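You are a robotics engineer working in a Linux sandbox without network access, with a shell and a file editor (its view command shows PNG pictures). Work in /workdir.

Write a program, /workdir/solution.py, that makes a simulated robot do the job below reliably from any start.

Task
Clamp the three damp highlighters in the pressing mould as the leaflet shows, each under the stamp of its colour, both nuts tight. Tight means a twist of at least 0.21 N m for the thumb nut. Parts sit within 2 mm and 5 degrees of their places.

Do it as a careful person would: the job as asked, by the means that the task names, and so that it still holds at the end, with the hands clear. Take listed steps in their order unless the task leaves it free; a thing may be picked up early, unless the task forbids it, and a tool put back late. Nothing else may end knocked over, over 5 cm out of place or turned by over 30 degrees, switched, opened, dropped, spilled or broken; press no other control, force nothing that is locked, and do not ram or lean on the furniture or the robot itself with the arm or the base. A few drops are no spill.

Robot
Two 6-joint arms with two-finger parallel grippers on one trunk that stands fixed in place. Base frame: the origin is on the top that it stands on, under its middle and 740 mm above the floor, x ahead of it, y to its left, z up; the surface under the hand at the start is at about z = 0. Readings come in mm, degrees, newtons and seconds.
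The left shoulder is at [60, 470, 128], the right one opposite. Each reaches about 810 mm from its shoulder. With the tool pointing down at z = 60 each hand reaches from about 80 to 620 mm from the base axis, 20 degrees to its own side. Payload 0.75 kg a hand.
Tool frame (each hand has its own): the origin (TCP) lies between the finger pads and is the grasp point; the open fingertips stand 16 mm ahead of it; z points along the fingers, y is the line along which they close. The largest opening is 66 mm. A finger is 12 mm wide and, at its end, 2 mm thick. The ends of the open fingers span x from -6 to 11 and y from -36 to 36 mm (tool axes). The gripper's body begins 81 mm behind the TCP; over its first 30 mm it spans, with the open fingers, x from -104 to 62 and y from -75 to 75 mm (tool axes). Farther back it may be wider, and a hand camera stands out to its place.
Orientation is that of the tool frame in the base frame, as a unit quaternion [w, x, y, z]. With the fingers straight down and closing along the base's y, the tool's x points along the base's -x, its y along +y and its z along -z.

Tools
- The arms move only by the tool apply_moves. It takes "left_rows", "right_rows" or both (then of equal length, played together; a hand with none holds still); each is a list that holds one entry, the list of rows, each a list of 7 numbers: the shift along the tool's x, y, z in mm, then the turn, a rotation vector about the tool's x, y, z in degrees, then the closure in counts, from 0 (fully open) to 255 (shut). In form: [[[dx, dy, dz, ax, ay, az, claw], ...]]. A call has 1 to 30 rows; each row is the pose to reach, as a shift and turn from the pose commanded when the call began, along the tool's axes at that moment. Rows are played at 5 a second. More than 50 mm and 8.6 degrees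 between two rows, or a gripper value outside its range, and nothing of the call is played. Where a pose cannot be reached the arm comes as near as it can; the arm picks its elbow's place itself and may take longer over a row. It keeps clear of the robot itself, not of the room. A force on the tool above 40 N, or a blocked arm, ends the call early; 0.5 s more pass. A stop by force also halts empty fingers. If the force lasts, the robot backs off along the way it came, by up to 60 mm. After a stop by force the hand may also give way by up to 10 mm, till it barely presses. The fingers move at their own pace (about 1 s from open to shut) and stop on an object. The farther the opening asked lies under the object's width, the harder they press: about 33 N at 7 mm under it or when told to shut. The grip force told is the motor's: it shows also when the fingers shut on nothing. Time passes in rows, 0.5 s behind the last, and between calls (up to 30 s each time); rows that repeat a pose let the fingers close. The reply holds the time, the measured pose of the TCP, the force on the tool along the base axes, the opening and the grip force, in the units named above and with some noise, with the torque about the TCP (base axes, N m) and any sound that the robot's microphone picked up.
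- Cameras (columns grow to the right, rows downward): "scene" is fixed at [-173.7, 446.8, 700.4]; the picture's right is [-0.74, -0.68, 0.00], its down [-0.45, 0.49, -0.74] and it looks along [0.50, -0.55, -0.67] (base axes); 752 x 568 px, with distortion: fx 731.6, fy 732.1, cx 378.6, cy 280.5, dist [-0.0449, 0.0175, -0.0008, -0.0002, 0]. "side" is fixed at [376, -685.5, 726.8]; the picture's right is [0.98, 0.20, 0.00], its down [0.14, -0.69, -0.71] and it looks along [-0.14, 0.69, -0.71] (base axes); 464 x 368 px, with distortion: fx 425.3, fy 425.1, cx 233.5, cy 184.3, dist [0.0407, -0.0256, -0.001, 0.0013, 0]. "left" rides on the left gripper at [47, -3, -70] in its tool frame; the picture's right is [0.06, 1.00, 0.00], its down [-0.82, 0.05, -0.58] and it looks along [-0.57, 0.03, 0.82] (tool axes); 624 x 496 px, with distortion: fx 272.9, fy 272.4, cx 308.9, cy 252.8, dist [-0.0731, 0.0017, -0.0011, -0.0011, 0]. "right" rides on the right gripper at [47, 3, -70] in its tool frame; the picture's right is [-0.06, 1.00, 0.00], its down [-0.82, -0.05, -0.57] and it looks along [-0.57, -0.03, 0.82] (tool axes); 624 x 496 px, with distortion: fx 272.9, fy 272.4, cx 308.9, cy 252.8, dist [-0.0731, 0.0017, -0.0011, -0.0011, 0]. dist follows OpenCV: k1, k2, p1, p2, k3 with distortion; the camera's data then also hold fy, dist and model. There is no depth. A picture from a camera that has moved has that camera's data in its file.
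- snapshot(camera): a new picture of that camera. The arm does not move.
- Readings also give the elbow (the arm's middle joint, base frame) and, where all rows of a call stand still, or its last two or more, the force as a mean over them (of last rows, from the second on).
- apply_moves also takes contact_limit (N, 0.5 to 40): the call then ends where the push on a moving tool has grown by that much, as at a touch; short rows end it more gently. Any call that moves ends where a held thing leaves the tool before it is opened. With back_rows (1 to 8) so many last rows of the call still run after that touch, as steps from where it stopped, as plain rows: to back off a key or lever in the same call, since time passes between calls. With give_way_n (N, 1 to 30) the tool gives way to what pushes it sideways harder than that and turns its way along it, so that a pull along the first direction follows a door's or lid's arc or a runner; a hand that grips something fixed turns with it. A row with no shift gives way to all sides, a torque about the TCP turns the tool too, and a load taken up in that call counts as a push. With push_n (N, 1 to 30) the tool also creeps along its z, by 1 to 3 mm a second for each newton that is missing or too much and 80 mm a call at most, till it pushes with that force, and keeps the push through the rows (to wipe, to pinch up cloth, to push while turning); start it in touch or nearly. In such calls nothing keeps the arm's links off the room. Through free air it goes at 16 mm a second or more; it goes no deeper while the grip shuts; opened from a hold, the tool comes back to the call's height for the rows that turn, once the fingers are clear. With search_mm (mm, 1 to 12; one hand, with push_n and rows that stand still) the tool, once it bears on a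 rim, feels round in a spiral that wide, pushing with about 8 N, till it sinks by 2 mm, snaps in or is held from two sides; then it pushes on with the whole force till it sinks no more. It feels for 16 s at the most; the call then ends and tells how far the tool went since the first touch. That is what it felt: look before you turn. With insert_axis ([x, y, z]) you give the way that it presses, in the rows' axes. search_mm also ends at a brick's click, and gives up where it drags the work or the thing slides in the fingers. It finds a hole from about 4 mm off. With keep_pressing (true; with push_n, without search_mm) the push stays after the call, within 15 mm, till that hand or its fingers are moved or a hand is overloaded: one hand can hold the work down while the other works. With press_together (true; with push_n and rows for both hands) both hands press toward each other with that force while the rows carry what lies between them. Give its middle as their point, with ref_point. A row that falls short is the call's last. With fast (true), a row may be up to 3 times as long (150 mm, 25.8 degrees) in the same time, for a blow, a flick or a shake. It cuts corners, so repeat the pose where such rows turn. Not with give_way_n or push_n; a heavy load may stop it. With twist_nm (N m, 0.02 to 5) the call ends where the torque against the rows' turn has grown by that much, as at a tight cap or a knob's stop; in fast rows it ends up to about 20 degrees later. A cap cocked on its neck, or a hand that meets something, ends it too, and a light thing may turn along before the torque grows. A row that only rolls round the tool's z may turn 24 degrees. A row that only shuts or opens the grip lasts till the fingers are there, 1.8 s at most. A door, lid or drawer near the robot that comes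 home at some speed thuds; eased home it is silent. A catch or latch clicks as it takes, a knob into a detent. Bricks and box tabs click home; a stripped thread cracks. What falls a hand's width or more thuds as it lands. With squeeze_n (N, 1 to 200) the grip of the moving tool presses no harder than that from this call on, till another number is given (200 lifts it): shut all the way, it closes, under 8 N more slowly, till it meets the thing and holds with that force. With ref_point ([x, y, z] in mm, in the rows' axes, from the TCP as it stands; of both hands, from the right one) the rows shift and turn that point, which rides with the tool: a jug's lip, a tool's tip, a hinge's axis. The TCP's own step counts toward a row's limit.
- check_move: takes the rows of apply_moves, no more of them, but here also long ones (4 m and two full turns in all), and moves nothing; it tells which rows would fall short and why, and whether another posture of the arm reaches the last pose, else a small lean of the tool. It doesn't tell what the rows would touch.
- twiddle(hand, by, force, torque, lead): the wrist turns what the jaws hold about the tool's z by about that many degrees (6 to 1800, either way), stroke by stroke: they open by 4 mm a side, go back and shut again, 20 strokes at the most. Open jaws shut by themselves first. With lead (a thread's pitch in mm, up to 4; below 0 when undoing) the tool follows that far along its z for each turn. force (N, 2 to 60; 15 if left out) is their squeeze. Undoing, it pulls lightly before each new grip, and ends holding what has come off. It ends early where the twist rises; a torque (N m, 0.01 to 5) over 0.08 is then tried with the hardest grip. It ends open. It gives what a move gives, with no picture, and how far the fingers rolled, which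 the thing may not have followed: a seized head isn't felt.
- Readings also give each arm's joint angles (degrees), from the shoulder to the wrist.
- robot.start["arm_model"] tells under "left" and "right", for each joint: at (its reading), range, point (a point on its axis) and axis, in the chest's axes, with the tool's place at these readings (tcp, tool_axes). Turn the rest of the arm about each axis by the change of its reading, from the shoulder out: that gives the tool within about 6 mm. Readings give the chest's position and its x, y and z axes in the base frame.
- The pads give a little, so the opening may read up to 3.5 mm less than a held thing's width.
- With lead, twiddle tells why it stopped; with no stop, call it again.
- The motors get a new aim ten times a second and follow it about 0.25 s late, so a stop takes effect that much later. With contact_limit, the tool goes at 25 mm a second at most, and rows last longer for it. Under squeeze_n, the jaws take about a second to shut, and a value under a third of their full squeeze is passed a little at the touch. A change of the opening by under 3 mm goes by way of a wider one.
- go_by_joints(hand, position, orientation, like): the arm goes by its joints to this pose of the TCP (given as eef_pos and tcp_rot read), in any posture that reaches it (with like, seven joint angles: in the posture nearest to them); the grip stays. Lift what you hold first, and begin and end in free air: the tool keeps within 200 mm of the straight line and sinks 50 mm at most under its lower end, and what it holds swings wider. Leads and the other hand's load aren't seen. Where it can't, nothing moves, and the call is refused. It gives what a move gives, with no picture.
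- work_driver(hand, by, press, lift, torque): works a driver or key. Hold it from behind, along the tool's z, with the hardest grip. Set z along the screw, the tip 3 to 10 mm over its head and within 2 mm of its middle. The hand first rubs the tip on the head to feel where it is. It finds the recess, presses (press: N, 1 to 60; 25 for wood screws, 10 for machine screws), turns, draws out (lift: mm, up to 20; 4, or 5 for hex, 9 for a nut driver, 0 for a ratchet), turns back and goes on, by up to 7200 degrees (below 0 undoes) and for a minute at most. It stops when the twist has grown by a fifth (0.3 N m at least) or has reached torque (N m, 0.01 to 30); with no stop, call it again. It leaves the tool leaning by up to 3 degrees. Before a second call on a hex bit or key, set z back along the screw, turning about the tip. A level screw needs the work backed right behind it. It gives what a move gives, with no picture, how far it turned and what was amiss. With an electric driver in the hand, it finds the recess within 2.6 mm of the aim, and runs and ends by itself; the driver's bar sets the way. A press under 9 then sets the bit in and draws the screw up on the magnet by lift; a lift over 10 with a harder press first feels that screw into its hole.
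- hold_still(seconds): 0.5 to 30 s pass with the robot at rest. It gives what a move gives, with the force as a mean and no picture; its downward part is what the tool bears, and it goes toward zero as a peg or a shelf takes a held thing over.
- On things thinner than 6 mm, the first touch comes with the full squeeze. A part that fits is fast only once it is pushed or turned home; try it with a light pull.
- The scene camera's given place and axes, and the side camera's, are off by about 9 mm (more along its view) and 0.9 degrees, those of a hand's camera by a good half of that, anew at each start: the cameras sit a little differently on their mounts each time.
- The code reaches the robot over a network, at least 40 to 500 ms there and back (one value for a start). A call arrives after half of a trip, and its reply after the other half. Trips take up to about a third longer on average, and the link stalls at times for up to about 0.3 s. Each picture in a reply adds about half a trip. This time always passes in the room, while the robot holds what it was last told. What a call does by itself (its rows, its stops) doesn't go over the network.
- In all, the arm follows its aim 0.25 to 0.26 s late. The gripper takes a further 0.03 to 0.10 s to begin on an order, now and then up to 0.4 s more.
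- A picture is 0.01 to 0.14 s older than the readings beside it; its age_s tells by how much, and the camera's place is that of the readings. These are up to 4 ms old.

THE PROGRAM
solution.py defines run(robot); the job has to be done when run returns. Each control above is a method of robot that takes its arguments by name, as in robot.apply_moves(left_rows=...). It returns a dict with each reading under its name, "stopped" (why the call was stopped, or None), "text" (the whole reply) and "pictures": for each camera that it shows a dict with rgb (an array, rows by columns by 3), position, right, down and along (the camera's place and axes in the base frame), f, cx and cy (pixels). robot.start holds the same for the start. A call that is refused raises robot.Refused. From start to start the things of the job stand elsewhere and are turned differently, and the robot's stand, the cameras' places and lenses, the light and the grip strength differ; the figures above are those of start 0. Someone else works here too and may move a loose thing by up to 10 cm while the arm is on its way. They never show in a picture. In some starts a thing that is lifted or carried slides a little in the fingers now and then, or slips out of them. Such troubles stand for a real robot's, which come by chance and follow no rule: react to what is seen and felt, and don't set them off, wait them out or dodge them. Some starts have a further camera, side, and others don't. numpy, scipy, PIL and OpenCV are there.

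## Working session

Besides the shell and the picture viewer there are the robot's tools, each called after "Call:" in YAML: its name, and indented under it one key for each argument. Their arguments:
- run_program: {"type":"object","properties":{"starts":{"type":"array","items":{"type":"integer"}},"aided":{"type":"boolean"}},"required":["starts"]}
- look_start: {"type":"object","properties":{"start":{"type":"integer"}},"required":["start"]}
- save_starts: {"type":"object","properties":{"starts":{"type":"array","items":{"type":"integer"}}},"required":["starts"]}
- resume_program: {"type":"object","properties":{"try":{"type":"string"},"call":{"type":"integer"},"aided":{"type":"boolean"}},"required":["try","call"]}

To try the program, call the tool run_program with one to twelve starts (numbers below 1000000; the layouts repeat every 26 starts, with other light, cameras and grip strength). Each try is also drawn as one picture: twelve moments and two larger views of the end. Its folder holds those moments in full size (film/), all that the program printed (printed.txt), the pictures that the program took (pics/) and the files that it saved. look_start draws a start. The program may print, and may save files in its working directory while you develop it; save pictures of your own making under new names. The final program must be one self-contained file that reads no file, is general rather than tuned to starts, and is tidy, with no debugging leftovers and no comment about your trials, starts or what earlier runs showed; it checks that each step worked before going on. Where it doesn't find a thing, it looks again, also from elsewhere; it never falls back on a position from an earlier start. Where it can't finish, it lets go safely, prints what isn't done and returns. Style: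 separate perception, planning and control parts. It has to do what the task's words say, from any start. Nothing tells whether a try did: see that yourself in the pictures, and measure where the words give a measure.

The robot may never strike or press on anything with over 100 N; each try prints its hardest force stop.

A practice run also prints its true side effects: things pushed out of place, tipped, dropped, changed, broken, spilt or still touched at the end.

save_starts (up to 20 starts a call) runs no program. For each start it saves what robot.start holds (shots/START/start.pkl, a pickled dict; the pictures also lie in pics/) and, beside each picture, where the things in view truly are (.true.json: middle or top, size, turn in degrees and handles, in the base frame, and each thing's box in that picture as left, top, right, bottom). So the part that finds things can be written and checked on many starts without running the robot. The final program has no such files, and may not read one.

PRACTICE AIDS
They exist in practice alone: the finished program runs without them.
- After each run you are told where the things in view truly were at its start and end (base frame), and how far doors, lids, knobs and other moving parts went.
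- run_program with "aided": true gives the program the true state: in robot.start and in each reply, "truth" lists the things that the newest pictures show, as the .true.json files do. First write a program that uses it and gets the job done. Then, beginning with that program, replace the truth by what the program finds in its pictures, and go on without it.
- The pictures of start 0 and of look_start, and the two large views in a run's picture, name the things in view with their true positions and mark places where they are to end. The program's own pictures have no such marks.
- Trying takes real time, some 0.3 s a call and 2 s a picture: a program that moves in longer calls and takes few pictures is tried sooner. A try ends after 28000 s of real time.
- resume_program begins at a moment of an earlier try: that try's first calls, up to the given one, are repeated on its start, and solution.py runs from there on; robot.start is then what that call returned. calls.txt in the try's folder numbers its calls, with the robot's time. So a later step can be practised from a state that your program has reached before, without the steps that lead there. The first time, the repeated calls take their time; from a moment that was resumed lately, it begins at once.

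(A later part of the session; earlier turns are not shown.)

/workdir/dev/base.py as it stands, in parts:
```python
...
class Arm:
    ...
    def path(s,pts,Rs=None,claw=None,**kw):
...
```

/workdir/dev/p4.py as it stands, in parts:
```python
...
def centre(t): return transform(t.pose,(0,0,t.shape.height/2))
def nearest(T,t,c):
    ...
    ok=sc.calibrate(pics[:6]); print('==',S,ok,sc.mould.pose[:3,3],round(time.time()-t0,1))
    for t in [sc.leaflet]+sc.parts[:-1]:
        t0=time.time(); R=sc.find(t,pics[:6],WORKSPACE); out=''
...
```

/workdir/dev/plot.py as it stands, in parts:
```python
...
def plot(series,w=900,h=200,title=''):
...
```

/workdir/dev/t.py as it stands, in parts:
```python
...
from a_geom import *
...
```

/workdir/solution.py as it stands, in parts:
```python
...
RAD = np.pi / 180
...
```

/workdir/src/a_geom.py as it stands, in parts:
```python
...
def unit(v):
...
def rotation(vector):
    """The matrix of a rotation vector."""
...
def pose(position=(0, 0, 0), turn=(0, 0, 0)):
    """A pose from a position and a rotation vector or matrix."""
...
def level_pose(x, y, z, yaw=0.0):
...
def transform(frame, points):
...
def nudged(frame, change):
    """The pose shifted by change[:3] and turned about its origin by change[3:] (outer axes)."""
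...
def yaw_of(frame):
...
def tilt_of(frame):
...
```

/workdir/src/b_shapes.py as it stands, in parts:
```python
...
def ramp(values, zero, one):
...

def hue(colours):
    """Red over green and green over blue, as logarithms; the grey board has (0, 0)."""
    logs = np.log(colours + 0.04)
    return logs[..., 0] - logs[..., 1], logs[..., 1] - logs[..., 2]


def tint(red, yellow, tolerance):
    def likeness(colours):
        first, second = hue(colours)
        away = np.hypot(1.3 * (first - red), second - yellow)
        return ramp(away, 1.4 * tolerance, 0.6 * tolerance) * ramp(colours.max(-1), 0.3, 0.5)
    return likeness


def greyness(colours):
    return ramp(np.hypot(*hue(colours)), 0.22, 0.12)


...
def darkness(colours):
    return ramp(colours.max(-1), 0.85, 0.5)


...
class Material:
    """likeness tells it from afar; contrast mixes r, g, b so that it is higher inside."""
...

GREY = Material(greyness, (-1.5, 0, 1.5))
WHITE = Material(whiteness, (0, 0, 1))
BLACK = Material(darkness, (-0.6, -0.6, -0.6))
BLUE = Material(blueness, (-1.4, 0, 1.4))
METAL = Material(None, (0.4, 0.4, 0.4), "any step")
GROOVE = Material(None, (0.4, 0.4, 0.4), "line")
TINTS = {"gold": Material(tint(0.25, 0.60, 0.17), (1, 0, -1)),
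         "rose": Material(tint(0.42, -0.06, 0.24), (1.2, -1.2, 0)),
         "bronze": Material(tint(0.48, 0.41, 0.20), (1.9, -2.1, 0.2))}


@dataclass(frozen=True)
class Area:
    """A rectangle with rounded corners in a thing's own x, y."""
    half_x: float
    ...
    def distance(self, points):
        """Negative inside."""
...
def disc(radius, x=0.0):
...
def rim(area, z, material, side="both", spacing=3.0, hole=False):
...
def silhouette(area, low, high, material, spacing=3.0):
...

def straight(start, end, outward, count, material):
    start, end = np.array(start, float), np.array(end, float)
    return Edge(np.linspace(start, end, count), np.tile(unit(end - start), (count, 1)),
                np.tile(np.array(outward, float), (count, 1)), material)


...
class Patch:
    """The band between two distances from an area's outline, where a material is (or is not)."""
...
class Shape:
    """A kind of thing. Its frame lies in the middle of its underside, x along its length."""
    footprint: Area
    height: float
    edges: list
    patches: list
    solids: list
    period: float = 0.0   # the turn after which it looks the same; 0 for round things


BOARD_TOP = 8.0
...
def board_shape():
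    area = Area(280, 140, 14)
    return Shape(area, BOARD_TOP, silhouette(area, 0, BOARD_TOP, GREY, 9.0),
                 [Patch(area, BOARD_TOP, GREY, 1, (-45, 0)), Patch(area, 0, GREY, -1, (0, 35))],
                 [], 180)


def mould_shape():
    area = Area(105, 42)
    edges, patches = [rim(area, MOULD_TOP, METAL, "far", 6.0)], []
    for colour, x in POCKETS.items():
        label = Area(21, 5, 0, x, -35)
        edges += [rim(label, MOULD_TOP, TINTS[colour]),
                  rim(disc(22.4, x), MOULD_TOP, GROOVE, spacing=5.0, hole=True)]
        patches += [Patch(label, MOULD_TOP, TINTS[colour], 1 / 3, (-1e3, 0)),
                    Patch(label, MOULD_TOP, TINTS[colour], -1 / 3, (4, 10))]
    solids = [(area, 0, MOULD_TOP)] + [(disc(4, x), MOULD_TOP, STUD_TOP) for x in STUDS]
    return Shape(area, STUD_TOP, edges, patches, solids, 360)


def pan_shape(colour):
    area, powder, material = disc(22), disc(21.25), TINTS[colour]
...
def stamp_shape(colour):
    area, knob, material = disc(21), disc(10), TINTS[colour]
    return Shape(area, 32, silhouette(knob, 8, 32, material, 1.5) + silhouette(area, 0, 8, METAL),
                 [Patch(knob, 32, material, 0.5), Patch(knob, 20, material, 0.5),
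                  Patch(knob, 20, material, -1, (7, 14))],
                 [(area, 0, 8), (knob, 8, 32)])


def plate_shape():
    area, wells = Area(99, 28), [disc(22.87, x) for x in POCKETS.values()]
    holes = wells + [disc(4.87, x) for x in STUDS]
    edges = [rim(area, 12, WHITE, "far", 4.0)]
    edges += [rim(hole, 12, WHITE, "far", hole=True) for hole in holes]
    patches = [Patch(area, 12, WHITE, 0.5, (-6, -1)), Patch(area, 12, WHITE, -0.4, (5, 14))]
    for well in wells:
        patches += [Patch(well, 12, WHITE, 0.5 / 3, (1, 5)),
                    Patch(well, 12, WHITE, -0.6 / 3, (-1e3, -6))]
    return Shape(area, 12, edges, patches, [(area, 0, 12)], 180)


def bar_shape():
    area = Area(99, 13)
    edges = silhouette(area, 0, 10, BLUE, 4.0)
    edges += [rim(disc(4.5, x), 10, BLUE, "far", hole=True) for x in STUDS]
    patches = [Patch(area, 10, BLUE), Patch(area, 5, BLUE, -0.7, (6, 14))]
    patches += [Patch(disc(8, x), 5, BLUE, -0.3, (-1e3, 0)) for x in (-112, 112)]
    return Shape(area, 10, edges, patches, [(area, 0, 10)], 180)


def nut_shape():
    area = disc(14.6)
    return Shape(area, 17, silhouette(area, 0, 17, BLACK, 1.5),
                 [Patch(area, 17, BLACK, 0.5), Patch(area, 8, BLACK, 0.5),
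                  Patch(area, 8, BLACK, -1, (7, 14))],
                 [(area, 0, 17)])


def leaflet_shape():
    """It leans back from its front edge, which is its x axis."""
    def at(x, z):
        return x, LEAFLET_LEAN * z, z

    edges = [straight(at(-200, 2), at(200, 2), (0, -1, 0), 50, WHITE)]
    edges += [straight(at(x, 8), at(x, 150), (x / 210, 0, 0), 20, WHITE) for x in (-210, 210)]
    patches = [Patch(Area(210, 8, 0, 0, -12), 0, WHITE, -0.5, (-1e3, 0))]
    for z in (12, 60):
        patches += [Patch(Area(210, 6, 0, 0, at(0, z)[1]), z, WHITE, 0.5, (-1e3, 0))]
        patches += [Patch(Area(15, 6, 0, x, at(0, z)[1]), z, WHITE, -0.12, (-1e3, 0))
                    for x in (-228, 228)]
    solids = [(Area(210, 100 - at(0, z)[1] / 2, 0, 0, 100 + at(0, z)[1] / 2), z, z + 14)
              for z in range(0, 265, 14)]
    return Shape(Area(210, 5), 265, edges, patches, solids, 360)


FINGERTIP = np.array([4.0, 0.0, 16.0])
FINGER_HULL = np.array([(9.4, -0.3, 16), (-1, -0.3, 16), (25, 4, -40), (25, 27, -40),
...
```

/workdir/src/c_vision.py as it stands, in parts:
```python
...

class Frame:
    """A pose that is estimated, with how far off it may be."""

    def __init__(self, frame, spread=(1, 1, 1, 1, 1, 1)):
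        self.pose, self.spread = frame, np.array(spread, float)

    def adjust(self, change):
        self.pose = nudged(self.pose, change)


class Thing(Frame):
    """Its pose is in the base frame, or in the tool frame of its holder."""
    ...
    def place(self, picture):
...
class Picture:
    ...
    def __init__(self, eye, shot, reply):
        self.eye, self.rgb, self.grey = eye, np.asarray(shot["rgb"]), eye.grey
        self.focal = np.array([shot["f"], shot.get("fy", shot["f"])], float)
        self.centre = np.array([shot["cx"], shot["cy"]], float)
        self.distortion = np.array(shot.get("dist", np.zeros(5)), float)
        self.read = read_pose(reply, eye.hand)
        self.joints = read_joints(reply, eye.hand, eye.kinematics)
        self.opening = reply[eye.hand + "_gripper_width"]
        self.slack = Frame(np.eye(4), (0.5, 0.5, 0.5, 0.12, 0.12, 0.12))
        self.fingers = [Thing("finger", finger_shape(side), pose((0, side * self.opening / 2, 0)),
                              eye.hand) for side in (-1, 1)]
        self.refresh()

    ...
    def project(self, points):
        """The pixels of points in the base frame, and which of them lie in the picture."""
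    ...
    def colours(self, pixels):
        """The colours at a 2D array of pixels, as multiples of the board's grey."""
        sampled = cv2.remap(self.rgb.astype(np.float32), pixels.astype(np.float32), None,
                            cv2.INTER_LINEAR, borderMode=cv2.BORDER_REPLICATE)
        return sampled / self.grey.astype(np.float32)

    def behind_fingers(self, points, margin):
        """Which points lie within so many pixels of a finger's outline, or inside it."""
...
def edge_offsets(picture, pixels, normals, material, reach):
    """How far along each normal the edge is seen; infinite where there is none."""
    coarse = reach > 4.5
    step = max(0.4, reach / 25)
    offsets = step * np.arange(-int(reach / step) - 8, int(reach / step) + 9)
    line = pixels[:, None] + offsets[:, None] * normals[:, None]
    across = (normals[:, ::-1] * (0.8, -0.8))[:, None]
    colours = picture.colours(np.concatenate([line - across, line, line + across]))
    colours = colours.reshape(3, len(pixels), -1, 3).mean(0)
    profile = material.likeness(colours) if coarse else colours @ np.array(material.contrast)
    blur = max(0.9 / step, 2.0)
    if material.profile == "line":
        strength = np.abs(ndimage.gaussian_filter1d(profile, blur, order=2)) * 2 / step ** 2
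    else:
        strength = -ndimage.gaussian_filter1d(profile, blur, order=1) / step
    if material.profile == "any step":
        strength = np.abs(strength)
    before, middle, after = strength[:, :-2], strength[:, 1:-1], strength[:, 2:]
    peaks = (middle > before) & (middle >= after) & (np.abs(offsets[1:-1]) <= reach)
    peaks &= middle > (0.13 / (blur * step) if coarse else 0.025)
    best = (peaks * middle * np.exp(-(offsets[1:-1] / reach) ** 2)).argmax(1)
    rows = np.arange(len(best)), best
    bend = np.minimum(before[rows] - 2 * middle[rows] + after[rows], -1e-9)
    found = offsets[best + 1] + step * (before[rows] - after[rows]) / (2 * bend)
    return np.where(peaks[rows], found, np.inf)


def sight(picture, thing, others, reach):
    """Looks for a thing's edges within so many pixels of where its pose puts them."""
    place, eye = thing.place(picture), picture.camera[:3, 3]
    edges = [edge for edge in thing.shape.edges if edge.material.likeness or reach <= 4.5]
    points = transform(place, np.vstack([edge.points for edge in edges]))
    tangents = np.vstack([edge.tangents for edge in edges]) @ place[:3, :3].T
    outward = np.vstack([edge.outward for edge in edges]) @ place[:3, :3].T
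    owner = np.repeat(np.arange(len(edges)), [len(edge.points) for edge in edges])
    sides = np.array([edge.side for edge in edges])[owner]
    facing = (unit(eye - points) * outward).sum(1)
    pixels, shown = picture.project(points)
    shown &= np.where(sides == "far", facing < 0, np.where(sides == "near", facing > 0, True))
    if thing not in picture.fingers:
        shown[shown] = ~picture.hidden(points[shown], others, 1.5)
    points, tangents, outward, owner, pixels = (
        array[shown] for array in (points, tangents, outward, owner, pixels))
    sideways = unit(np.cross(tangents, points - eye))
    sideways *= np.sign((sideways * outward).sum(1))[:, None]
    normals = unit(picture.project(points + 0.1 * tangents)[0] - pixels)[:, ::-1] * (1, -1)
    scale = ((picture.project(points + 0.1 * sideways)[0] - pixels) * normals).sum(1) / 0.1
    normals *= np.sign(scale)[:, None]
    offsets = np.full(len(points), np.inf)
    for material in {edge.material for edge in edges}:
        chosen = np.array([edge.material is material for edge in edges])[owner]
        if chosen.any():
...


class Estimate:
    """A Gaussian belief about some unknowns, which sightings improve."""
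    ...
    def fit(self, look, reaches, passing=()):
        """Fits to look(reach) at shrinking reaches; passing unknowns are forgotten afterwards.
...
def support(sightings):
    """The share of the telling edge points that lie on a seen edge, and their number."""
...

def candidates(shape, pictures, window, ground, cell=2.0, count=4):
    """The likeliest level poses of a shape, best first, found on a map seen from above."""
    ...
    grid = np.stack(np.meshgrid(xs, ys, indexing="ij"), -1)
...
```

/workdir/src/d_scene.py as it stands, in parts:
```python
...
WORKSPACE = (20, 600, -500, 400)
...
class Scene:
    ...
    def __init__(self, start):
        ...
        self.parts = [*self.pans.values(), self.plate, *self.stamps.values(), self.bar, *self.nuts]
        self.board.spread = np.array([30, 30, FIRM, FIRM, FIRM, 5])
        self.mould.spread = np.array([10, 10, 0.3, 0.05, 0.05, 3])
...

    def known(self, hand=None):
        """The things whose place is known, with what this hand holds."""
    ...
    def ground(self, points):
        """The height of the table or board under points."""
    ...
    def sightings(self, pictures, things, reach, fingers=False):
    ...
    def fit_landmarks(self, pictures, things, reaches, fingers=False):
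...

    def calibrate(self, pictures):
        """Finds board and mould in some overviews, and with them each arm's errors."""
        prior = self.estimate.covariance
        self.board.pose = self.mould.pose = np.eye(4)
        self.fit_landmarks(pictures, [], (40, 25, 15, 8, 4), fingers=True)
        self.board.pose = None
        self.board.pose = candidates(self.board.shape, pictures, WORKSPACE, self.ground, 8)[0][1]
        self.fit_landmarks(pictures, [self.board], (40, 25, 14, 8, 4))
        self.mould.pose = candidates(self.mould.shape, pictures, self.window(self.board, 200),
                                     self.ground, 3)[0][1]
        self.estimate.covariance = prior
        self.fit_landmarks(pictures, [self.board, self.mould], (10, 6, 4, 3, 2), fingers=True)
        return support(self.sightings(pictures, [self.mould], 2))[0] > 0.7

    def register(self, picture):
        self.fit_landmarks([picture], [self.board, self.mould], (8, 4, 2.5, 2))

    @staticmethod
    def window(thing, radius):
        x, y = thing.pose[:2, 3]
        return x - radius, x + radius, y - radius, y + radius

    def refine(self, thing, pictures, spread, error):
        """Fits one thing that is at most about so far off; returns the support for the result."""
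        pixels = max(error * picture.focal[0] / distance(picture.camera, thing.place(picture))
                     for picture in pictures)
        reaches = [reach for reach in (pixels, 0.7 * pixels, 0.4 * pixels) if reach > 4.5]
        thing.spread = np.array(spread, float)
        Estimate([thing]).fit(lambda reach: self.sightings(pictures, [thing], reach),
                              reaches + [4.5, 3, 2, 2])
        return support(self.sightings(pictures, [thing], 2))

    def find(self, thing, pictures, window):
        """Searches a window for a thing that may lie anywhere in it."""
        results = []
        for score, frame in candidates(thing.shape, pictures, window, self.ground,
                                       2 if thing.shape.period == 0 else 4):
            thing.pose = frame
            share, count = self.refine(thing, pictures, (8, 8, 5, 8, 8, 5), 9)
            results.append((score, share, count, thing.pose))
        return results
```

View /workdir/pics/t1.png

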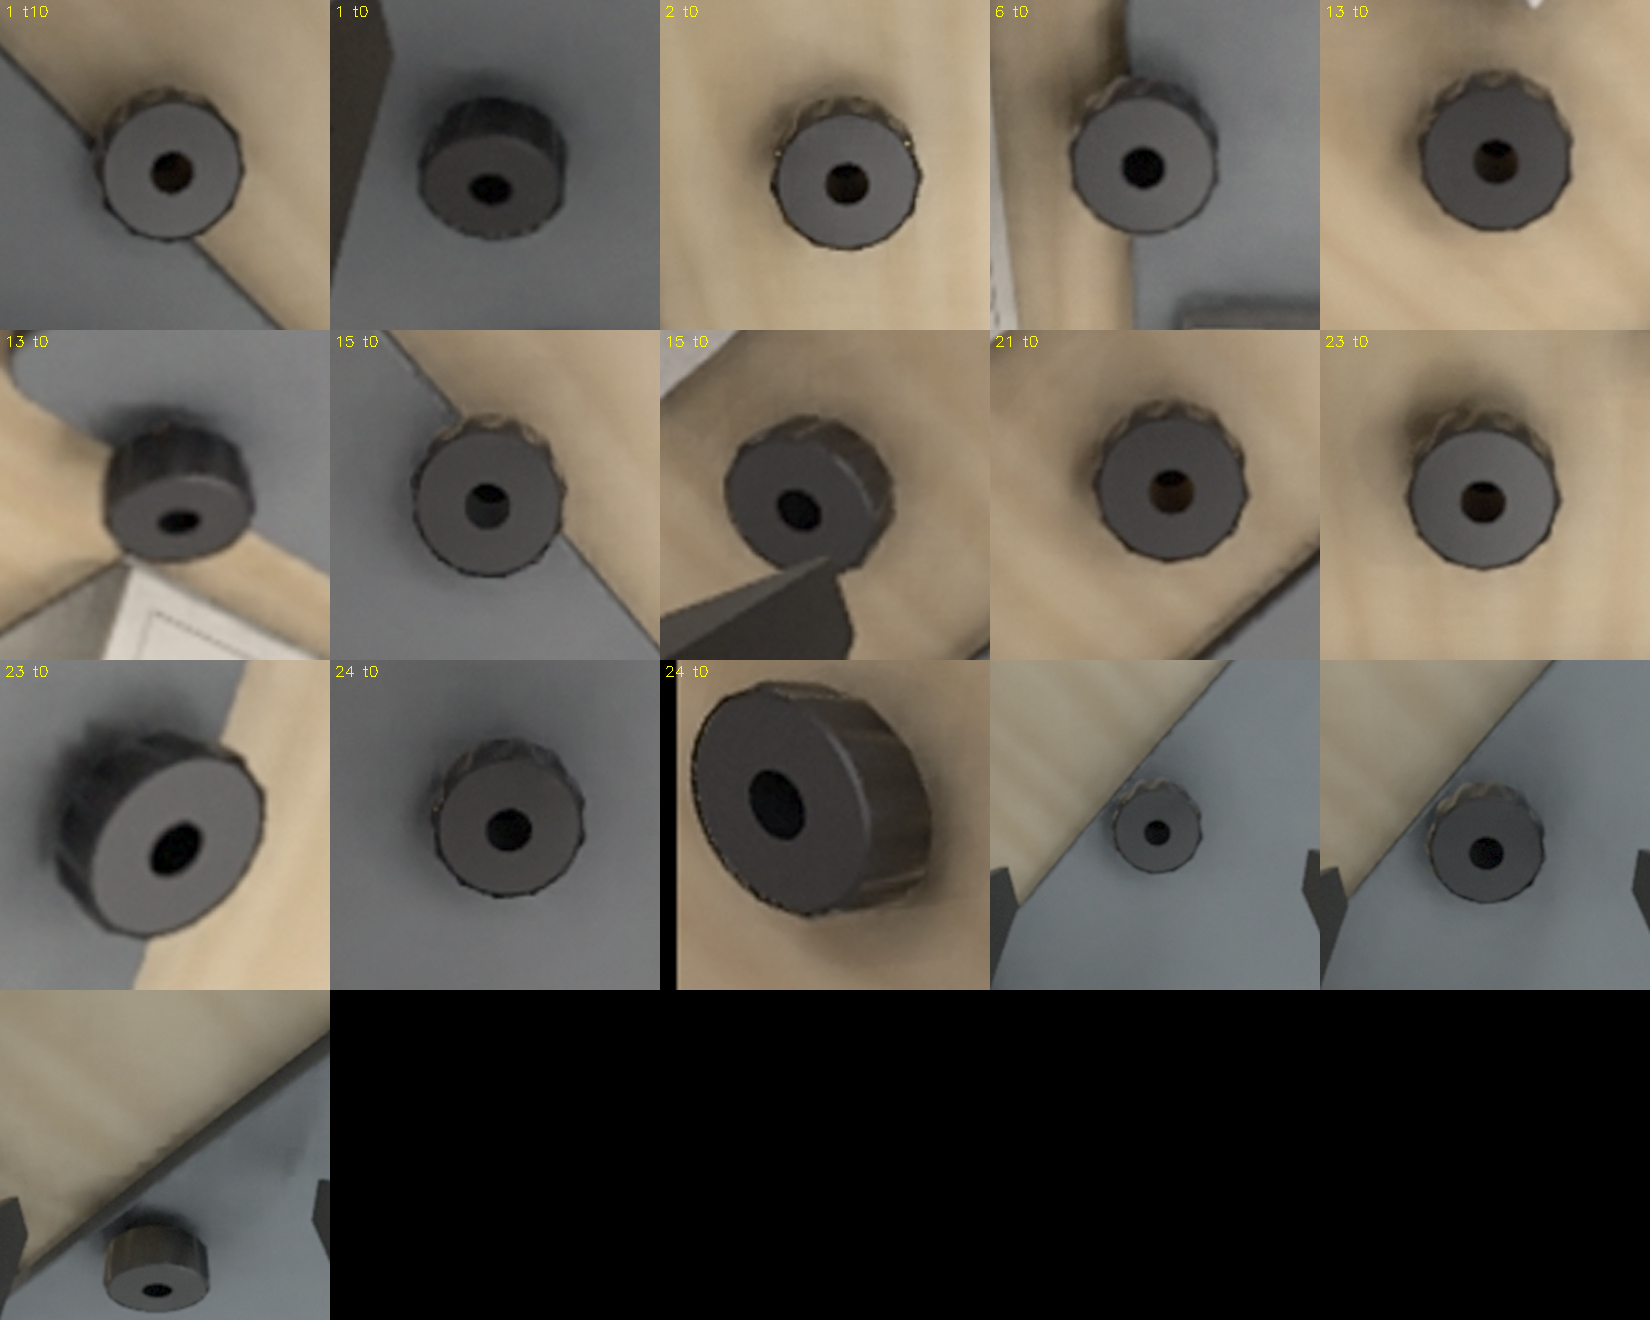

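```bash
cd /workdir && python3 - <<'EOF'
s=open('src/b_shapes.py').read()
a=s.index('def tint('); b=s.index('def greyness')
s=s[:a]+'''def tint(angle, tolerance, faint, full):
    """A colour by its direction from grey; glare may wash it out down to faint."""
    def likeness(colours):
        red, yellow = hue(colours)
        return (ramp(np.abs(np.arctan2(yellow, red) / RAD - angle), tolerance + 5, tolerance - 3)
                * ramp(np.hypot(red, yellow), faint, full) * ramp(brightest(colours), 0.25, 0.45))
    return likeness


'''+s[b:]
s=s.replace('def hue(colours):','''def brightest(colours):
    return np.maximum(np.maximum(colours[..., 0], colours[..., 1]), colours[..., 2])


def hue(colours):''')
s=s.replace('ramp(colours.max(-1), 0.85, 0.5)\n','''ramp(brightest(colours), 0.9, 0.5)


def gloom(colours):
    return ramp(np.log(brightest(colours) + 0.02), -0.3, -1.8)
''')
a=s.index('GREY = Material'); b=s.index('@dataclass(frozen=True)\nclass Area')
s=s[:a]+'''GREY = Material(greyness, (-1.5, 0, 1.5))
WHITE = Material(whiteness, (0, 0, 1))
BLACK = Material(darkness, (-0.6, -0.6, -0.6))
HOLE = Material(gloom, (-1, -1, -1))
BLUE = Material(blueness, (-1.4, 0, 1.4))
TINTS = {"gold": Material(tint(68, 9, 0.38, 0.52), (1, 0, -1)),
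         "rose": Material(tint(-8, 16, 0.12, 0.26), (1.2, -1.2, 0)),
         "bronze": Material(tint(39, 12, 0.17, 0.32), (1.9, -2.1, 0.2))}
LIT = Material(None, (0.4, 0.4, 0.6))
METAL = Material(None, (0.4, 0.4, 0.4), "any step")
GROOVE = Material(None, (0.4, 0.4, 0.4), "line")


'''+s[b:]
s=s.replace('''def straight(''','''def block_edges(area, low, high, material, spacing=3.0):
    """A block's outline finds it; its top's rim, lit better than its walls, tells its place."""
    return [rim(area, high, material, "far", spacing), rim(area, high, LIT, "near", spacing),
            rim(area, low, Material(material.likeness, None), "near", spacing)]


def straight(''')
s=s.replace('silhouette(knob, 8, 32, material, 1.5) + silhouette(area, 0, 8, METAL),','block_edges(knob, 8, 32, material, 1.5) + silhouette(area, 0, 8, METAL),')
s=s.replace('''    edges = [rim(area, 12, WHITE, "far", 4.0)]
''','''    edges = [rim(area, 12, WHITE, "far", 4.0), rim(area, 12, LIT, "near", 4.0)]
''')
s=s.replace('edges = silhouette(area, 0, 10, BLUE, 4.0)','edges = block_edges(area, 0, 10, BLUE, 4.0)')
a=s.index('def nut_shape'); b=s.index('def leaflet_shape')
s=s[:a]+'''def nut_shape():
    area, hole = disc(14.7), disc(4.1)
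    return Shape(area, 17, [rim(area, 17, BLACK, "far", 2.0), rim(hole, 17, HOLE, spacing=0.8)],
                 [Patch(area, 17, BLACK, 0.4), Patch(area, 8, BLACK, 0.3),
                  Patch(area, 8, BLACK, -0.7, (7, 14)),
                  Patch(hole, 17, HOLE, 1, (-1e3, -1)), Patch(hole, 17, HOLE, -1, (2, 8))],
                 [(area, 0, 17)])


'''+s[b:]
open('src/b_shapes.py','w').write(s)

s=open('src/c_vision.py').read()
s=s.replace('''cv2.remap(self.rgb.astype(np.float32), pixels.astype(np.float32), None,
                            cv2.INTER_LINEAR, borderMode=cv2.BORDER_REPLICATE)
        return sampled / self.grey.astype(np.float32)''','''cv2.remap(self.rgb, np.float32(pixels), None, cv2.INTER_LINEAR,
                            borderMode=cv2.BORDER_REPLICATE)
        return sampled / np.float32(self.grey)''')
s=s.replace('np.asarray(shot["rgb"])','np.ascontiguousarray(shot["rgb"], np.uint8)')
s=s.replace('''    edges = [edge for edge in thing.shape.edges if edge.material.likeness or reach <= 4.5]
''','''    edges = [edge for edge in thing.shape.edges
             if (edge.material.likeness if reach > FINE else edge.material.contrast)]
''').replace('coarse = reach > 4.5','coarse = reach > FINE').replace('class Frame:','FINE = 4.5   # pixels; from farther off edges are sought by colour class, not by contrast\n\n\nclass Frame:')
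s=s.replace('''    shown &= np.where(sides == "far", facing < 0, np.where(sides == "near", facing > 0, True))
''','''    shown &= np.where(sides == "far", facing < 0, np.where(sides == "near", facing > 0, True))
''')
a=s.index('def candidates')
s=s[:a]+'''class Plan:
    """What some pictures show of a window on the table, drawn as seen from above."""

    def __init__(self, pictures, window, ground, cell):
        xs, ys = np.arange(window[0], window[1], cell), np.arange(window[2], window[3], cell)
        self.grid = np.stack(np.meshgrid(xs, ys, indexing="ij"), -1)
        self.pictures, self.cell, self.floor = pictures, cell, ground(self.grid)
        self.level, self.views = None, []

    def layer(self, material, z):
        """How much each cell looks like the material at that height, from -0.4 to 0.6."""
        if z != self.level:
            self.level, self.views = z, []
            points = np.dstack([self.grid, self.floor + z])
            for picture in self.pictures:
                pixels, shown = picture.project(points)
                shown[shown] = ~picture.behind_fingers(points[shown], 3.0)
                weights = unit(picture.camera[:3, 3] - points[shown])[:, 2] ** 3
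                self.views.append((shown, weights, picture.colours(pixels)[shown]))
        total, weight = np.zeros(self.floor.shape), np.full(self.floor.shape, 0.01)
        for shown, weights, colours in self.views:
            total[shown] += weights * (material.likeness(colours) - 0.4)
            weight[shown] += weights
        return np.float32(total / weight)

    def candidates(self, shape, taken=False):
        """Level poses of a shape with their scores, best first; taken cells are left out."""
        keys = sorted({(patch.material, patch.z) for patch in shape.patches}, key=lambda k: k[1])
        layers = {key: self.layer(*key) for key in keys}
        span = int((np.hypot(shape.footprint.half_x, shape.footprint.half_y) + 36) / self.cell)
        steps = np.arange(-span, span + 1) * self.cell
        offsets = np.stack(np.meshgrid(steps, steps, indexing="ij"), -1)
        best, best_yaw = np.full(self.floor.shape, -9.0), np.zeros(self.floor.shape)
        for yaw in shape.yaws:
            local, kernels = offsets @ rotation((0, 0, yaw))[:2, :2], dict.fromkeys(keys, 0.0)
            for patch in shape.patches:
                away = patch.area.distance(local)
                inside = (away > patch.band[0]) & (away <= patch.band[1])
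                kernels[patch.material, patch.z] += inside * patch.weight / max(inside.sum(), 1)
            score = sum(cv2.filter2D(layers[key], -1, np.float32(kernels[key]),
                                     borderType=cv2.BORDER_CONSTANT) for key in keys)
            best_yaw[score > best] = yaw
            best = np.maximum(best, score)
        best[taken] = -9
        while best.max() > 0.15:
            index = np.unravel_index(best.argmax(), best.shape)
            yield best[index], level_pose(*self.grid[index], self.floor[index], best_yaw[index])
            best[np.linalg.norm(self.grid - self.grid[index], axis=-1) < 20] = -9
'''
open('src/c_vision.py','w').write(s)
s=open('src/b_shapes.py').read()
s=s.replace('    period: float = 0.0   # the turn after which it looks the same; 0 for round things\n','    yaws: tuple = (0,)   # the turns in which it is searched for\n')
s=s.replace('''                 [], 180)''','''                 [], range(0, 180, 5))''').replace('patches, solids, 360)\n\n\ndef pan','patches, solids, range(0, 360, 5))\n\n\ndef pan').replace('[(area, 0, 12)], 180)','[(area, 0, 12)], range(0, 180, 5))').replace('[(area, 0, 10)], 180)','[(area, 0, 10)], range(0, 180, 5))').replace('patches, solids, 360)','patches, solids, range(-120, -59, 2))')
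open('src/b_shapes.py','w').write(s)

s=open('src/d_scene.py').read()
a=s.index('    def calibrate'); 
s=s[:a]+'''    def calibrate(self, pictures):
        """Finds board and mould in some overviews, and with them each arm's errors."""
        prior = self.estimate.covariance
        self.fit_landmarks(pictures, [], (40, 25, 15, 8, 4), fingers=True)
        found = next(Plan(pictures, WORKSPACE, self.ground, 8).candidates(self.board.shape), None)
        if not found:
            return False
        self.board.pose = found[1]
        self.fit_landmarks(pictures, [self.board], (40, 25, 14, 8, 4, 3))
        window = self.window(self.board, 200)
        if not any(self.find(self.mould, Plan([picture], window, self.ground, 2.5))
                   for picture in pictures):
            return False
        self.mould.pose = level_pose(*self.mould.pose[:2, 3], BOARD_TOP, yaw_of(self.mould.pose))
        self.estimate.covariance = prior
        self.fit_landmarks(pictures, [self.board, self.mould], (10, 6, 4, 3, 2), fingers=True)
        return support(self.sightings(pictures, [self.mould], 2))[0] > 0.7

    def register(self, picture):
        self.fit_landmarks([picture], [self.board, self.mould], (8, 4, 2.5, 2))

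    @staticmethod
    def window(thing, radius):
        x, y = thing.pose[:2, 3]
        return x - radius, x + radius, y - radius, y + radius

    def refine(self, thing, pictures, spread, error):
        """Fits one thing that is at most about so far off; returns the support for the result."""
        pixels = max(error * picture.focal[0] / distance(picture.camera, thing.place(picture))
                     for picture in pictures)
        reaches = [reach for reach in (pixels, 0.7 * pixels, 0.4 * pixels) if reach > FINE]
        thing.spread = np.array(spread, float)
        Estimate([thing]).fit(lambda reach: self.sightings(pictures, [thing], reach),
                              reaches + [5, 4, 2.5, 2])
        share, count = support(self.sightings(pictures, [thing], 2))
        return share * min(count / 25, 1)

    def taken(self, thing, points):
        """Where a thing cannot lie because another one does, or the robot stands there."""
        result = np.zeros(points.shape[:-1], bool)
        for other in self.known() + self.fixtures:
            if other is not thing:
                local = (points - other.pose[:2, 3]) @ other.pose[:2, :2]
                result |= other.shape.solids[0][0].distance(local) < 5
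        return result

    def find(self, thing, plan):
        """Searches a plan for a thing; where it is not found, its place becomes unknown."""
        thing.pose, best = None, (0.0, None)
        found = plan.candidates(thing.shape, self.taken(thing, plan.grid))
        for score, frame in itertools.islice(found, 6):
            if best[0] > score + 0.9:
                break
            thing.pose = frame
            top = transform(frame, [(0, 0, thing.shape.height / 2)])
            pictures = [picture for picture in plan.pictures if picture.project(top)[1][0]]
            share = self.refine(thing, pictures or plan.pictures, (8, 8, 5, 6, 6, 5), 9)
            self.log.append((thing.name, score, share, thing.pose))
            if share > 0.6 and score + share > max(best[0], 1.1):
                best = score + share, thing.pose
        thing.pose = best[1]
        return thing.pose is not None
'''
s=s.replace('''        self.board.spread =''','''        self.fixtures = [Thing("post", post_shape(), np.eye(4))] + [
            Thing("arm's foot", foot_shape(), pose((*eye.kinematics.shoulder[:2], 0)))
            for eye in self.eyes.values()]
        self.log = []
        self.board.spread =''')
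open('src/d_scene.py','w').write(s)
s=open('src/b_shapes.py').read()
s=s.replace('FINGERTIP = ','''def post_shape():
    return Shape(disc(52), 700, [], [], [(disc(52), 0, 45), (disc(42), 45, 100),
                                         (disc(25), 100, 700)])


def foot_shape():
    return Shape(disc(112), 130, [], [], [(disc(112), 0, 30), (disc(70), 30, 130)])


FINGERTIP = ''')
open('src/b_shapes.py','w').write(s)
s=open('dev/p4.py').read()
a=s.index('    for t in [sc.leaflet]')
s=s[:a]+'''    plan=Plan(pics[:6],WORKSPACE,sc.ground,2); coarse=Plan(pics[:6],(20,700,-500,400),sc.ground,4); t0=time.time()
    for t in [sc.leaflet,sc.plate,sc.bar,*sc.pans.values(),*sc.stamps.values(),*sc.nuts]:
        sc.log=[]; ok=sc.find(t,plan if len(t.shape.yaws)==1 else coarse); out=''; keep=t.pose
        for _,score,share,P in sc.log:
            t.pose=P; x=nearest(T,t,centre(t)); e=np.linalg.norm(centre(t)-x['centre']) if x else -1
            out+=f' |{"*" if P is keep else " "}{score:.2f} {share:.2f} e{e:3.0f}'+(f" t{tilt_of(P):2.0f}/{x['tilt']:2d}" if x and e<15 else '')
        t.pose=keep
        if len(sc.log)>1 or not ok or 'pan' not in t.name: print(f'{t.name:13s}',out)
    print(round(time.time()-t0,1))
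'''
open('dev/p4.py','w').write(s)
EOF
cd dev; python3 p4.py
```

```text
Traceback (most recent call last):
  File "/workdir/dev/p4.py", line 21, in <module>
    ok=sc.calibrate(pics[:6]); print('==',S,ok,sc.mould.pose[:3,3],round(time.time()-t0,1))
  File "/workdir/src/d_scene.py", line 62, in calibrate
    self.fit_landmarks(pictures, [], (40, 25, 15, 8, 4), fingers=True)
    ~~~~~~~~~~~~~~~~~~^^^^^^^^^^^^^^^^^^^^^^^^^^^^^^^^^^^^^^^^^^^^^^^^
  File "/workdir/src/d_scene.py", line 56, in fit_landmarks
    return self.estimate.fit(lambda reach: self.sightings(pictures, things, reach, fingers),
           ~~~~~~~~~~~~~~~~~^^^^^^^^^^^^^^^^^^^^^^^^^^^^^^^^^^^^^^^^^^^^^^^^^^^^^^^^^^^^^^^^
  File "/workdir/src/c_vision.py", line 283, in fit
    item.adjust(step[span])
    ~~~~~~~~~~~^^^^^^^^^^^^
  File "/workdir/src/c_vision.py", line 17, in adjust
    self.pose = nudged(self.pose, change)
                ~~~~~~^^^^^^^^^^^^^^^^^^^
  File "/workdir/src/a_geom.py", line 72, in nudged
    return pose(frame[:3, 3] + change[:3], rotation(change[3:]) @ frame[:3, :3])
                ~~~~~^^^^^^^
TypeError: 'NoneType' object is not subscriptable
```

```bash
cd /workdir && python3 - <<'EOF'
s=open('src/c_vision.py').read()
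s=s.replace('''        self.pose = nudged(self.pose, change)
''','''        if self.pose is not None:
            self.pose = nudged(self.pose, change)
''')
open('src/c_vision.py','w').write(s)
EOF
cd dev; python3 p4.py
```

```text
== 1 True [344.47 -12.11   7.9 ] 2.7
leaflet        |*0.42 0.71 e 82 | 0.39 0.34 e104 | 0.38 0.58 e 90 | 0.37 0.61 e 81 | 0.37 0.46 e112 | 0.36 0.51 e103
guide plate    |*0.74 1.00 e  3 t 1/ 0
clamp bar      |*1.03 0.99 e  3 t13/ 0
gold stamp     |*0.96 0.99 e  2 t 1/ 0
rose stamp     |*0.92 0.84 e  4 t 4/ 0
bronze stamp   | 0.51 0.12 e  8 t 3/15 | 0.31 0.00 e110 | 0.30 0.00 e 72 | 0.28 0.00 e641 | 0.26 0.24 e 12 t 5/15 | 0.26 0.00 e614
first nut      |*1.27 1.00 e  2 t 4/ 0
second nut     |*1.02 0.96 e  3 t 6/10
12.2
== 2 True [342.72 -60.33   7.78] 2.4
leaflet        |*0.55 0.99 e 93
guide plate    |*0.96 1.00 e  3 t 0/ 0
clamp bar      |*1.09 1.00 e  3 t 2/ 0
gold stamp     |*0.97 1.00 e  3 t 2/ 0
rose stamp     |*0.83 1.00 e  6 t10/14
bronze stamp   |*0.99 0.98 e  5 t 1/ 0
first nut      |*1.19 1.00 e  4 t 2/ 0
second nut     |*0.91 0.98 e  6 t 1/ 0
9.4
== 6 True [297.81 -13.08   7.81] 2.7
leaflet        |*0.55 1.00 e 89
guide plate    |*0.93 1.00 e  5 t 1/ 0
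clamp bar      |*0.81 1.00 e  3 t 4/ 4
gold stamp     |*0.96 1.00 e  4 t 5/ 0
rose stamp     |*0.92 0.75 e  4 t 2/ 0
bronze stamp   |*0.95 1.00 e  3 t 1/ 0
first nut      |*1.35 1.00 e  4 t 3/ 0
second nut     |*1.11 1.00 e  4 t 5/ 0
7.4
== 13 True [291.13 -11.88   7.96] 1.7
leaflet        |*0.55 0.98 e 95
guide plate    |*0.89 1.00 e  5 t 1/ 0
clamp bar      |*1.09 0.91 e  7 t11/21
gold stamp     |*0.94 0.76 e  6 t 3/ 0
rose stamp     |*0.94 0.88 e  6 t12/12
bronze stamp   |*0.88 0.83 e 11 t 2/18
first nut      |*1.25 0.96 e  6 t 6/ 0
second nut     |*1.09 1.00 e  6 t 4/ 0
6.3
== 15 True [345.72 -63.88   7.81] 1.7
leaflet        |*0.49 1.00 e 91
guide plate    |*0.95 1.00 e  4 t 0/ 0
clamp bar      |*1.09 1.00 e  3 t 0/ 0
gold stamp     |*0.87 0.98 e  7 t 8/18
rose stamp     |*0.96 1.00 e  4 t 3/ 0
bronze stamp   |*0.93 0.97 e  3 t 1/ 0
first nut      |*1.35 1.00 e  4 t 3/ 0
second nut     |*1.23 1.00 e  3 t 5/ 0
6.8
== 21 True [292.13 -61.59   7.72] 1.9
leaflet        |*0.49 0.96 e 94
guide plate    |*0.93 1.00 e  3 t 5/ 5
clamp bar      |*1.09 1.00 e  3 t 3/ 0
gold stamp     |*0.98 0.88 e  9 t 2/ 0
rose stamp     |*0.88 1.00 e  5 t 4/ 0
bronze stamp   |*0.94 0.98 e  4 t 3/ 0
first nut      |*1.30 1.00 e  5 t 6/ 0
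second nut     |*1.27 1.00 e  4 t 3/ 0
9.5
== 23 True [347.06 -11.86   7.95] 2.7
leaflet        |*0.59 1.00 e 89
guide plate    |*0.97 1.00 e  3 t 0/ 0
clamp bar      |*1.09 1.00 e  2 t 1/ 0
gold stamp     |*0.87 0.98 e  2 t 1/ 0
rose stamp     |*0.68 0.88 e 13 t 8/18
bronze stamp   |*0.88 1.00 e  2 t15/19
first nut      |*1.26 0.98 e  1 t 4/ 0
second nut     |*1.25 1.00 e  5 t 6/ 0
10.5
== 24 True [292.66 -10.72   7.98] 2.6
leaflet        |*0.48 1.00 e 94
guide plate    |*0.91 1.00 e  3 t 1/ 0
clamp bar      |*1.03 1.00 e  2 t 2/ 0
gold stamp     |*0.96 0.88 e  3 t 1/ 0
rose stamp     |*0.95 0.85 e  4 t 4/ 0
bronze stamp   |*0.91 0.94 e  2 t 5/ 0
first nut      |*1.28 0.98 e  3 t 3/ 0
second nut     |*1.20 0.97 e  4 t 4/ 0
8.4
```

```bash
cd /workdir/dev && python3 t.py; python3 - <<'EOF'
import pickle,numpy as np,sys
sys.path.insert(0,'/workdir/dev')
from plot import *
log=pickle.load(open('/workdir/runs/006_start3/log.pkl','rb'))
print(open('/workdir/dev/plot.py').read())
EOF
```

```text
ik - joint reading [-0.   -0.03  0.05  0.01 -0.03 -0.01] [0.03 0.05 0.08 0.05 0.07 0.06]
cart step sd [0.44 0.46 1.18 0.24 0.19 0.16] joint step sd [0.05 0.2  0.16 0.14 0.2  0.18]
cart 4step sd [0.59 0.64 1.34 0.21 0.13 0.22]
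ik - joint reading [-0.   -0.02  0.02 -0.01  0.    0.01] [0.05 0.04 0.05 0.06 0.06 0.08]
cart step sd [0.59 0.5  0.6  0.12 0.19 0.14] joint step sd [0.1  0.15 0.14 0.17 0.13 0.16]
cart 4step sd [0.64 0.67 0.71 0.16 0.18 0.18]
28 stair [-3.5  -2.   -5.5  -0.95  0.95 -0.2 ] [0.22 0.77 0.4  0.1  0.19 0.27] 144.1
29 stair [-2.94 -1.38 -5.06 -0.81  0.97 -0.3 ] [0.07 0.77 0.32 0.2  0.19 0.37] 144.8
30 stair [-2.87 -1.86 -4.73 -0.62  0.89 -0.04] [ 0.02  0.57  0.34  0.3   0.09 -0.13] 145.6
31 stair [-2.19 -1.32 -4.52 -0.68  1.07 -0.09] [-0.03  0.77  0.16  0.4   0.19 -0.23] 146.4
32 stair [-2.72 -1.68 -4.82 -0.69  1.15 -0.09] [ 0.02  0.77  0.18  0.4   0.29 -0.13] 147.1
33 stair [-3.13 -1.64 -5.03 -0.8   1.18 -0.19] [ 0.07  0.77  0.2   0.4   0.39 -0.03] 147.9
34 stair [-2.94 -2.18 -4.25 -0.55  1.   -0.28] [-0.08  0.47  0.32  0.4   0.29 -0.03] 148.7
35 stair [-3.75 -2.31 -5.58 -0.72  1.14 -0.13] [-0.03  0.67  0.44  0.5   0.29 -0.23] 149.4
36 stair [-2.75 -2.24 -5.93 -0.93  0.86 -0.24] [0.12 0.77 0.46 0.1  0.09 0.27] 150.2
37 stair [-2.55 -1.06 -5.48 -0.78  0.89 -0.23] [0.17 0.77 0.28 0.1  0.09 0.37] 151.0
38 stair [-3.44 -0.97 -6.15 -0.79  0.97 -0.02] [0.22 0.87 0.3  0.2  0.09 0.17] 151.8
39 stair [-3.12 -1.07 -5.63 -0.74  0.96 -0.11] [0.17 0.67 0.42 0.3  0.09 0.17] 152.6
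40 stair [-2.9  -1.16 -6.03 -0.69  1.2  -0.2 ] [0.02 0.87 0.24 0.4  0.19 0.07] 153.3
41 stair [-1.77 -1.75 -4.83 -0.65  0.66 -0.16] [ 0.07  0.57  0.36 -0.   -0.01  0.17] 154.1
42 stair [-2.64 -1.73 -5.65 -0.8   0.81 -0.16] [0.12 0.67 0.38 0.1  0.09 0.27] 154.9
43 stair [-1.27 -1.05 -3.43 -0.55  0.46 -0.06] [ 0.07  0.37  0.26 -0.1  -0.01  0.17] 155.6
64 stair [ 2.35  3.04  6.74  1.29 -1.19  0.09] [ 0.12 -1.13 -0.26 -0.1  -0.41  0.07] 172.0
65 stair [ 1.62  2.69  6.59  1.12 -0.84  0.19] [ 0.07 -1.03 -0.28 -0.   -0.01 -0.13] 172.8
66 stair [ 1.6   1.65  6.43  1.19 -1.01  0.2 ] [ 0.02 -1.23 -0.1  -0.   -0.11 -0.23] 173.6
67 wait [ 1.1   1.15  5.73  0.99 -0.85  0.2 ] [ 0.02 -1.23  0.1  -0.   -0.21 -0.23] 174.3
68 wait [ 0.9   1.05  5.53  0.99 -0.85  0.2 ] [ 0.02 -1.23  0.1  -0.   -0.21 -0.23] 175.1
69 wait [ 0.9   0.95  5.43  0.99 -0.85  0.2 ] [ 0.02 -1.23  0.1  -0.   -0.21 -0.23] 175.9
import numpy as np, cv2
def plot(series,w=900,h=200,title=''):
    im=np.full((h,w,3),255,np.uint8); lo=min(np.min(s) for s in series); hi=max(np.max(s) for s in series); n=max(len(s) for s in series)
    Y=lambda v:int(h-8-(v-lo)/(hi-lo+1e-9)*(h-24))
    cv2.line(im,(0,Y(0)),(w,Y(0)),(200,200,200),1)
    for s,c in zip(series,[(255,0,0),(0,0,255),(0,160,0),(0,0,0)]):
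        P=np.array([[int(5+i*(w-10)/n),Y(v)] for i,v in enumerate(s)]); cv2.polylines(im,[P],False,c,1,cv2.LINE_AA)
        for p in P: cv2.circle(im,tuple(map(int,p)),2,c,-1)
    cv2.putText(im,f'{title} {lo:.2f}..{hi:.2f}',(5,14),0,.5,(0,0,0)); return im
```

```bash
cd /workdir && df -h . | tail -1; du -sh runs; cat runs/007_start1/calls.txt | head -8; python3 - <<'EOF'
import pickle,numpy as np
st=pickle.load(open('shots/0/start.pkl','rb'))
print(st['arm_model']['right']); print(st['text'][:300]); print(list(st))
EOF
```

```text
/dev/vda        252G  1.9G   80G   3% /
313M	runs
1 1.9 s apply_moves
2 2.0 s snapshot
3 2.3 s snapshot
4 4.2 s apply_moves
5 4.4 s snapshot
6 4.7 s snapshot
7 6.4 s apply_moves
8 8.7 s apply_moves
{'at': [52.2, 18.71, 0.0, 65.61, 0.02, 96.42, 52.12], 'range': [[-175.0, 175.0], [-104.0, 70.0], [0.0, 0.0], [2.0, 178.0], [-175.0, 175.0], [-105.0, 126.0], [-175.0, 175.0]], 'point': [[60.0, -470.0, -48.0], [60.0, -470.0, 0.0], [60.0, -470.0, 0.0], [153.6, -349.4, 265.1], [275.5, -192.1, 284.8], [336.5, -113.5, 294.7], [335.7, -114.6, 190.0]], 'axis': [[0.0, 0.0, 1.0], [-0.7901, 0.6129, 0.0], [0.0, 0.0, 0.0], [-0.7901, 0.6129, 0.0], [0.6099, 0.7863, 0.0988], [-0.7902, 0.6129, 0.0003], [-0.0083, -0.0102, -0.9999]], 'slides': [False, False, False, False, False, False, False], 'tcp': [335.0, -115.5, 95.0], 'tool_axes': [[-1.0, -0.0007, 0.0075], [-0.0007, 0.9999, -0.0102], [-0.0075, -0.0102, -0.9999]]}
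time_s: 0.0
left_eef_pos: [370.3, 195.0, 223.5]
left_tcp_rot: [-0.005, 0.001, 1.0, 0.004]
left_contact_force: [0.0, 0.5, 0.4]
left_moment: [0.02, 0.01, -0.01]
left_gripper_width: 65.9
left_grip_force: 0.0
left_joint angles: [41.5, 11.4, 0.0, 76.2, 0.0, 93.2, 41.4]
left_elbow: [144.3, 392.4, 411.4]
r
['stopped', 'text', 'time_s', 'left_eef_pos', 'left_tcp_rot', 'left_contact_force', 'left_moment', 'left_gripper_width', 'left_grip_force', 'left_joint angles', 'left_elbow', 'right_eef_pos', 'right_tcp_rot', 'right_contact_force', 'right_moment', 'right_gripper_width', 'right_grip_force', 'right_joint angles', 'right_elbow', 'chest position', 'chest axes', 'pictures', 'arm_model']
```

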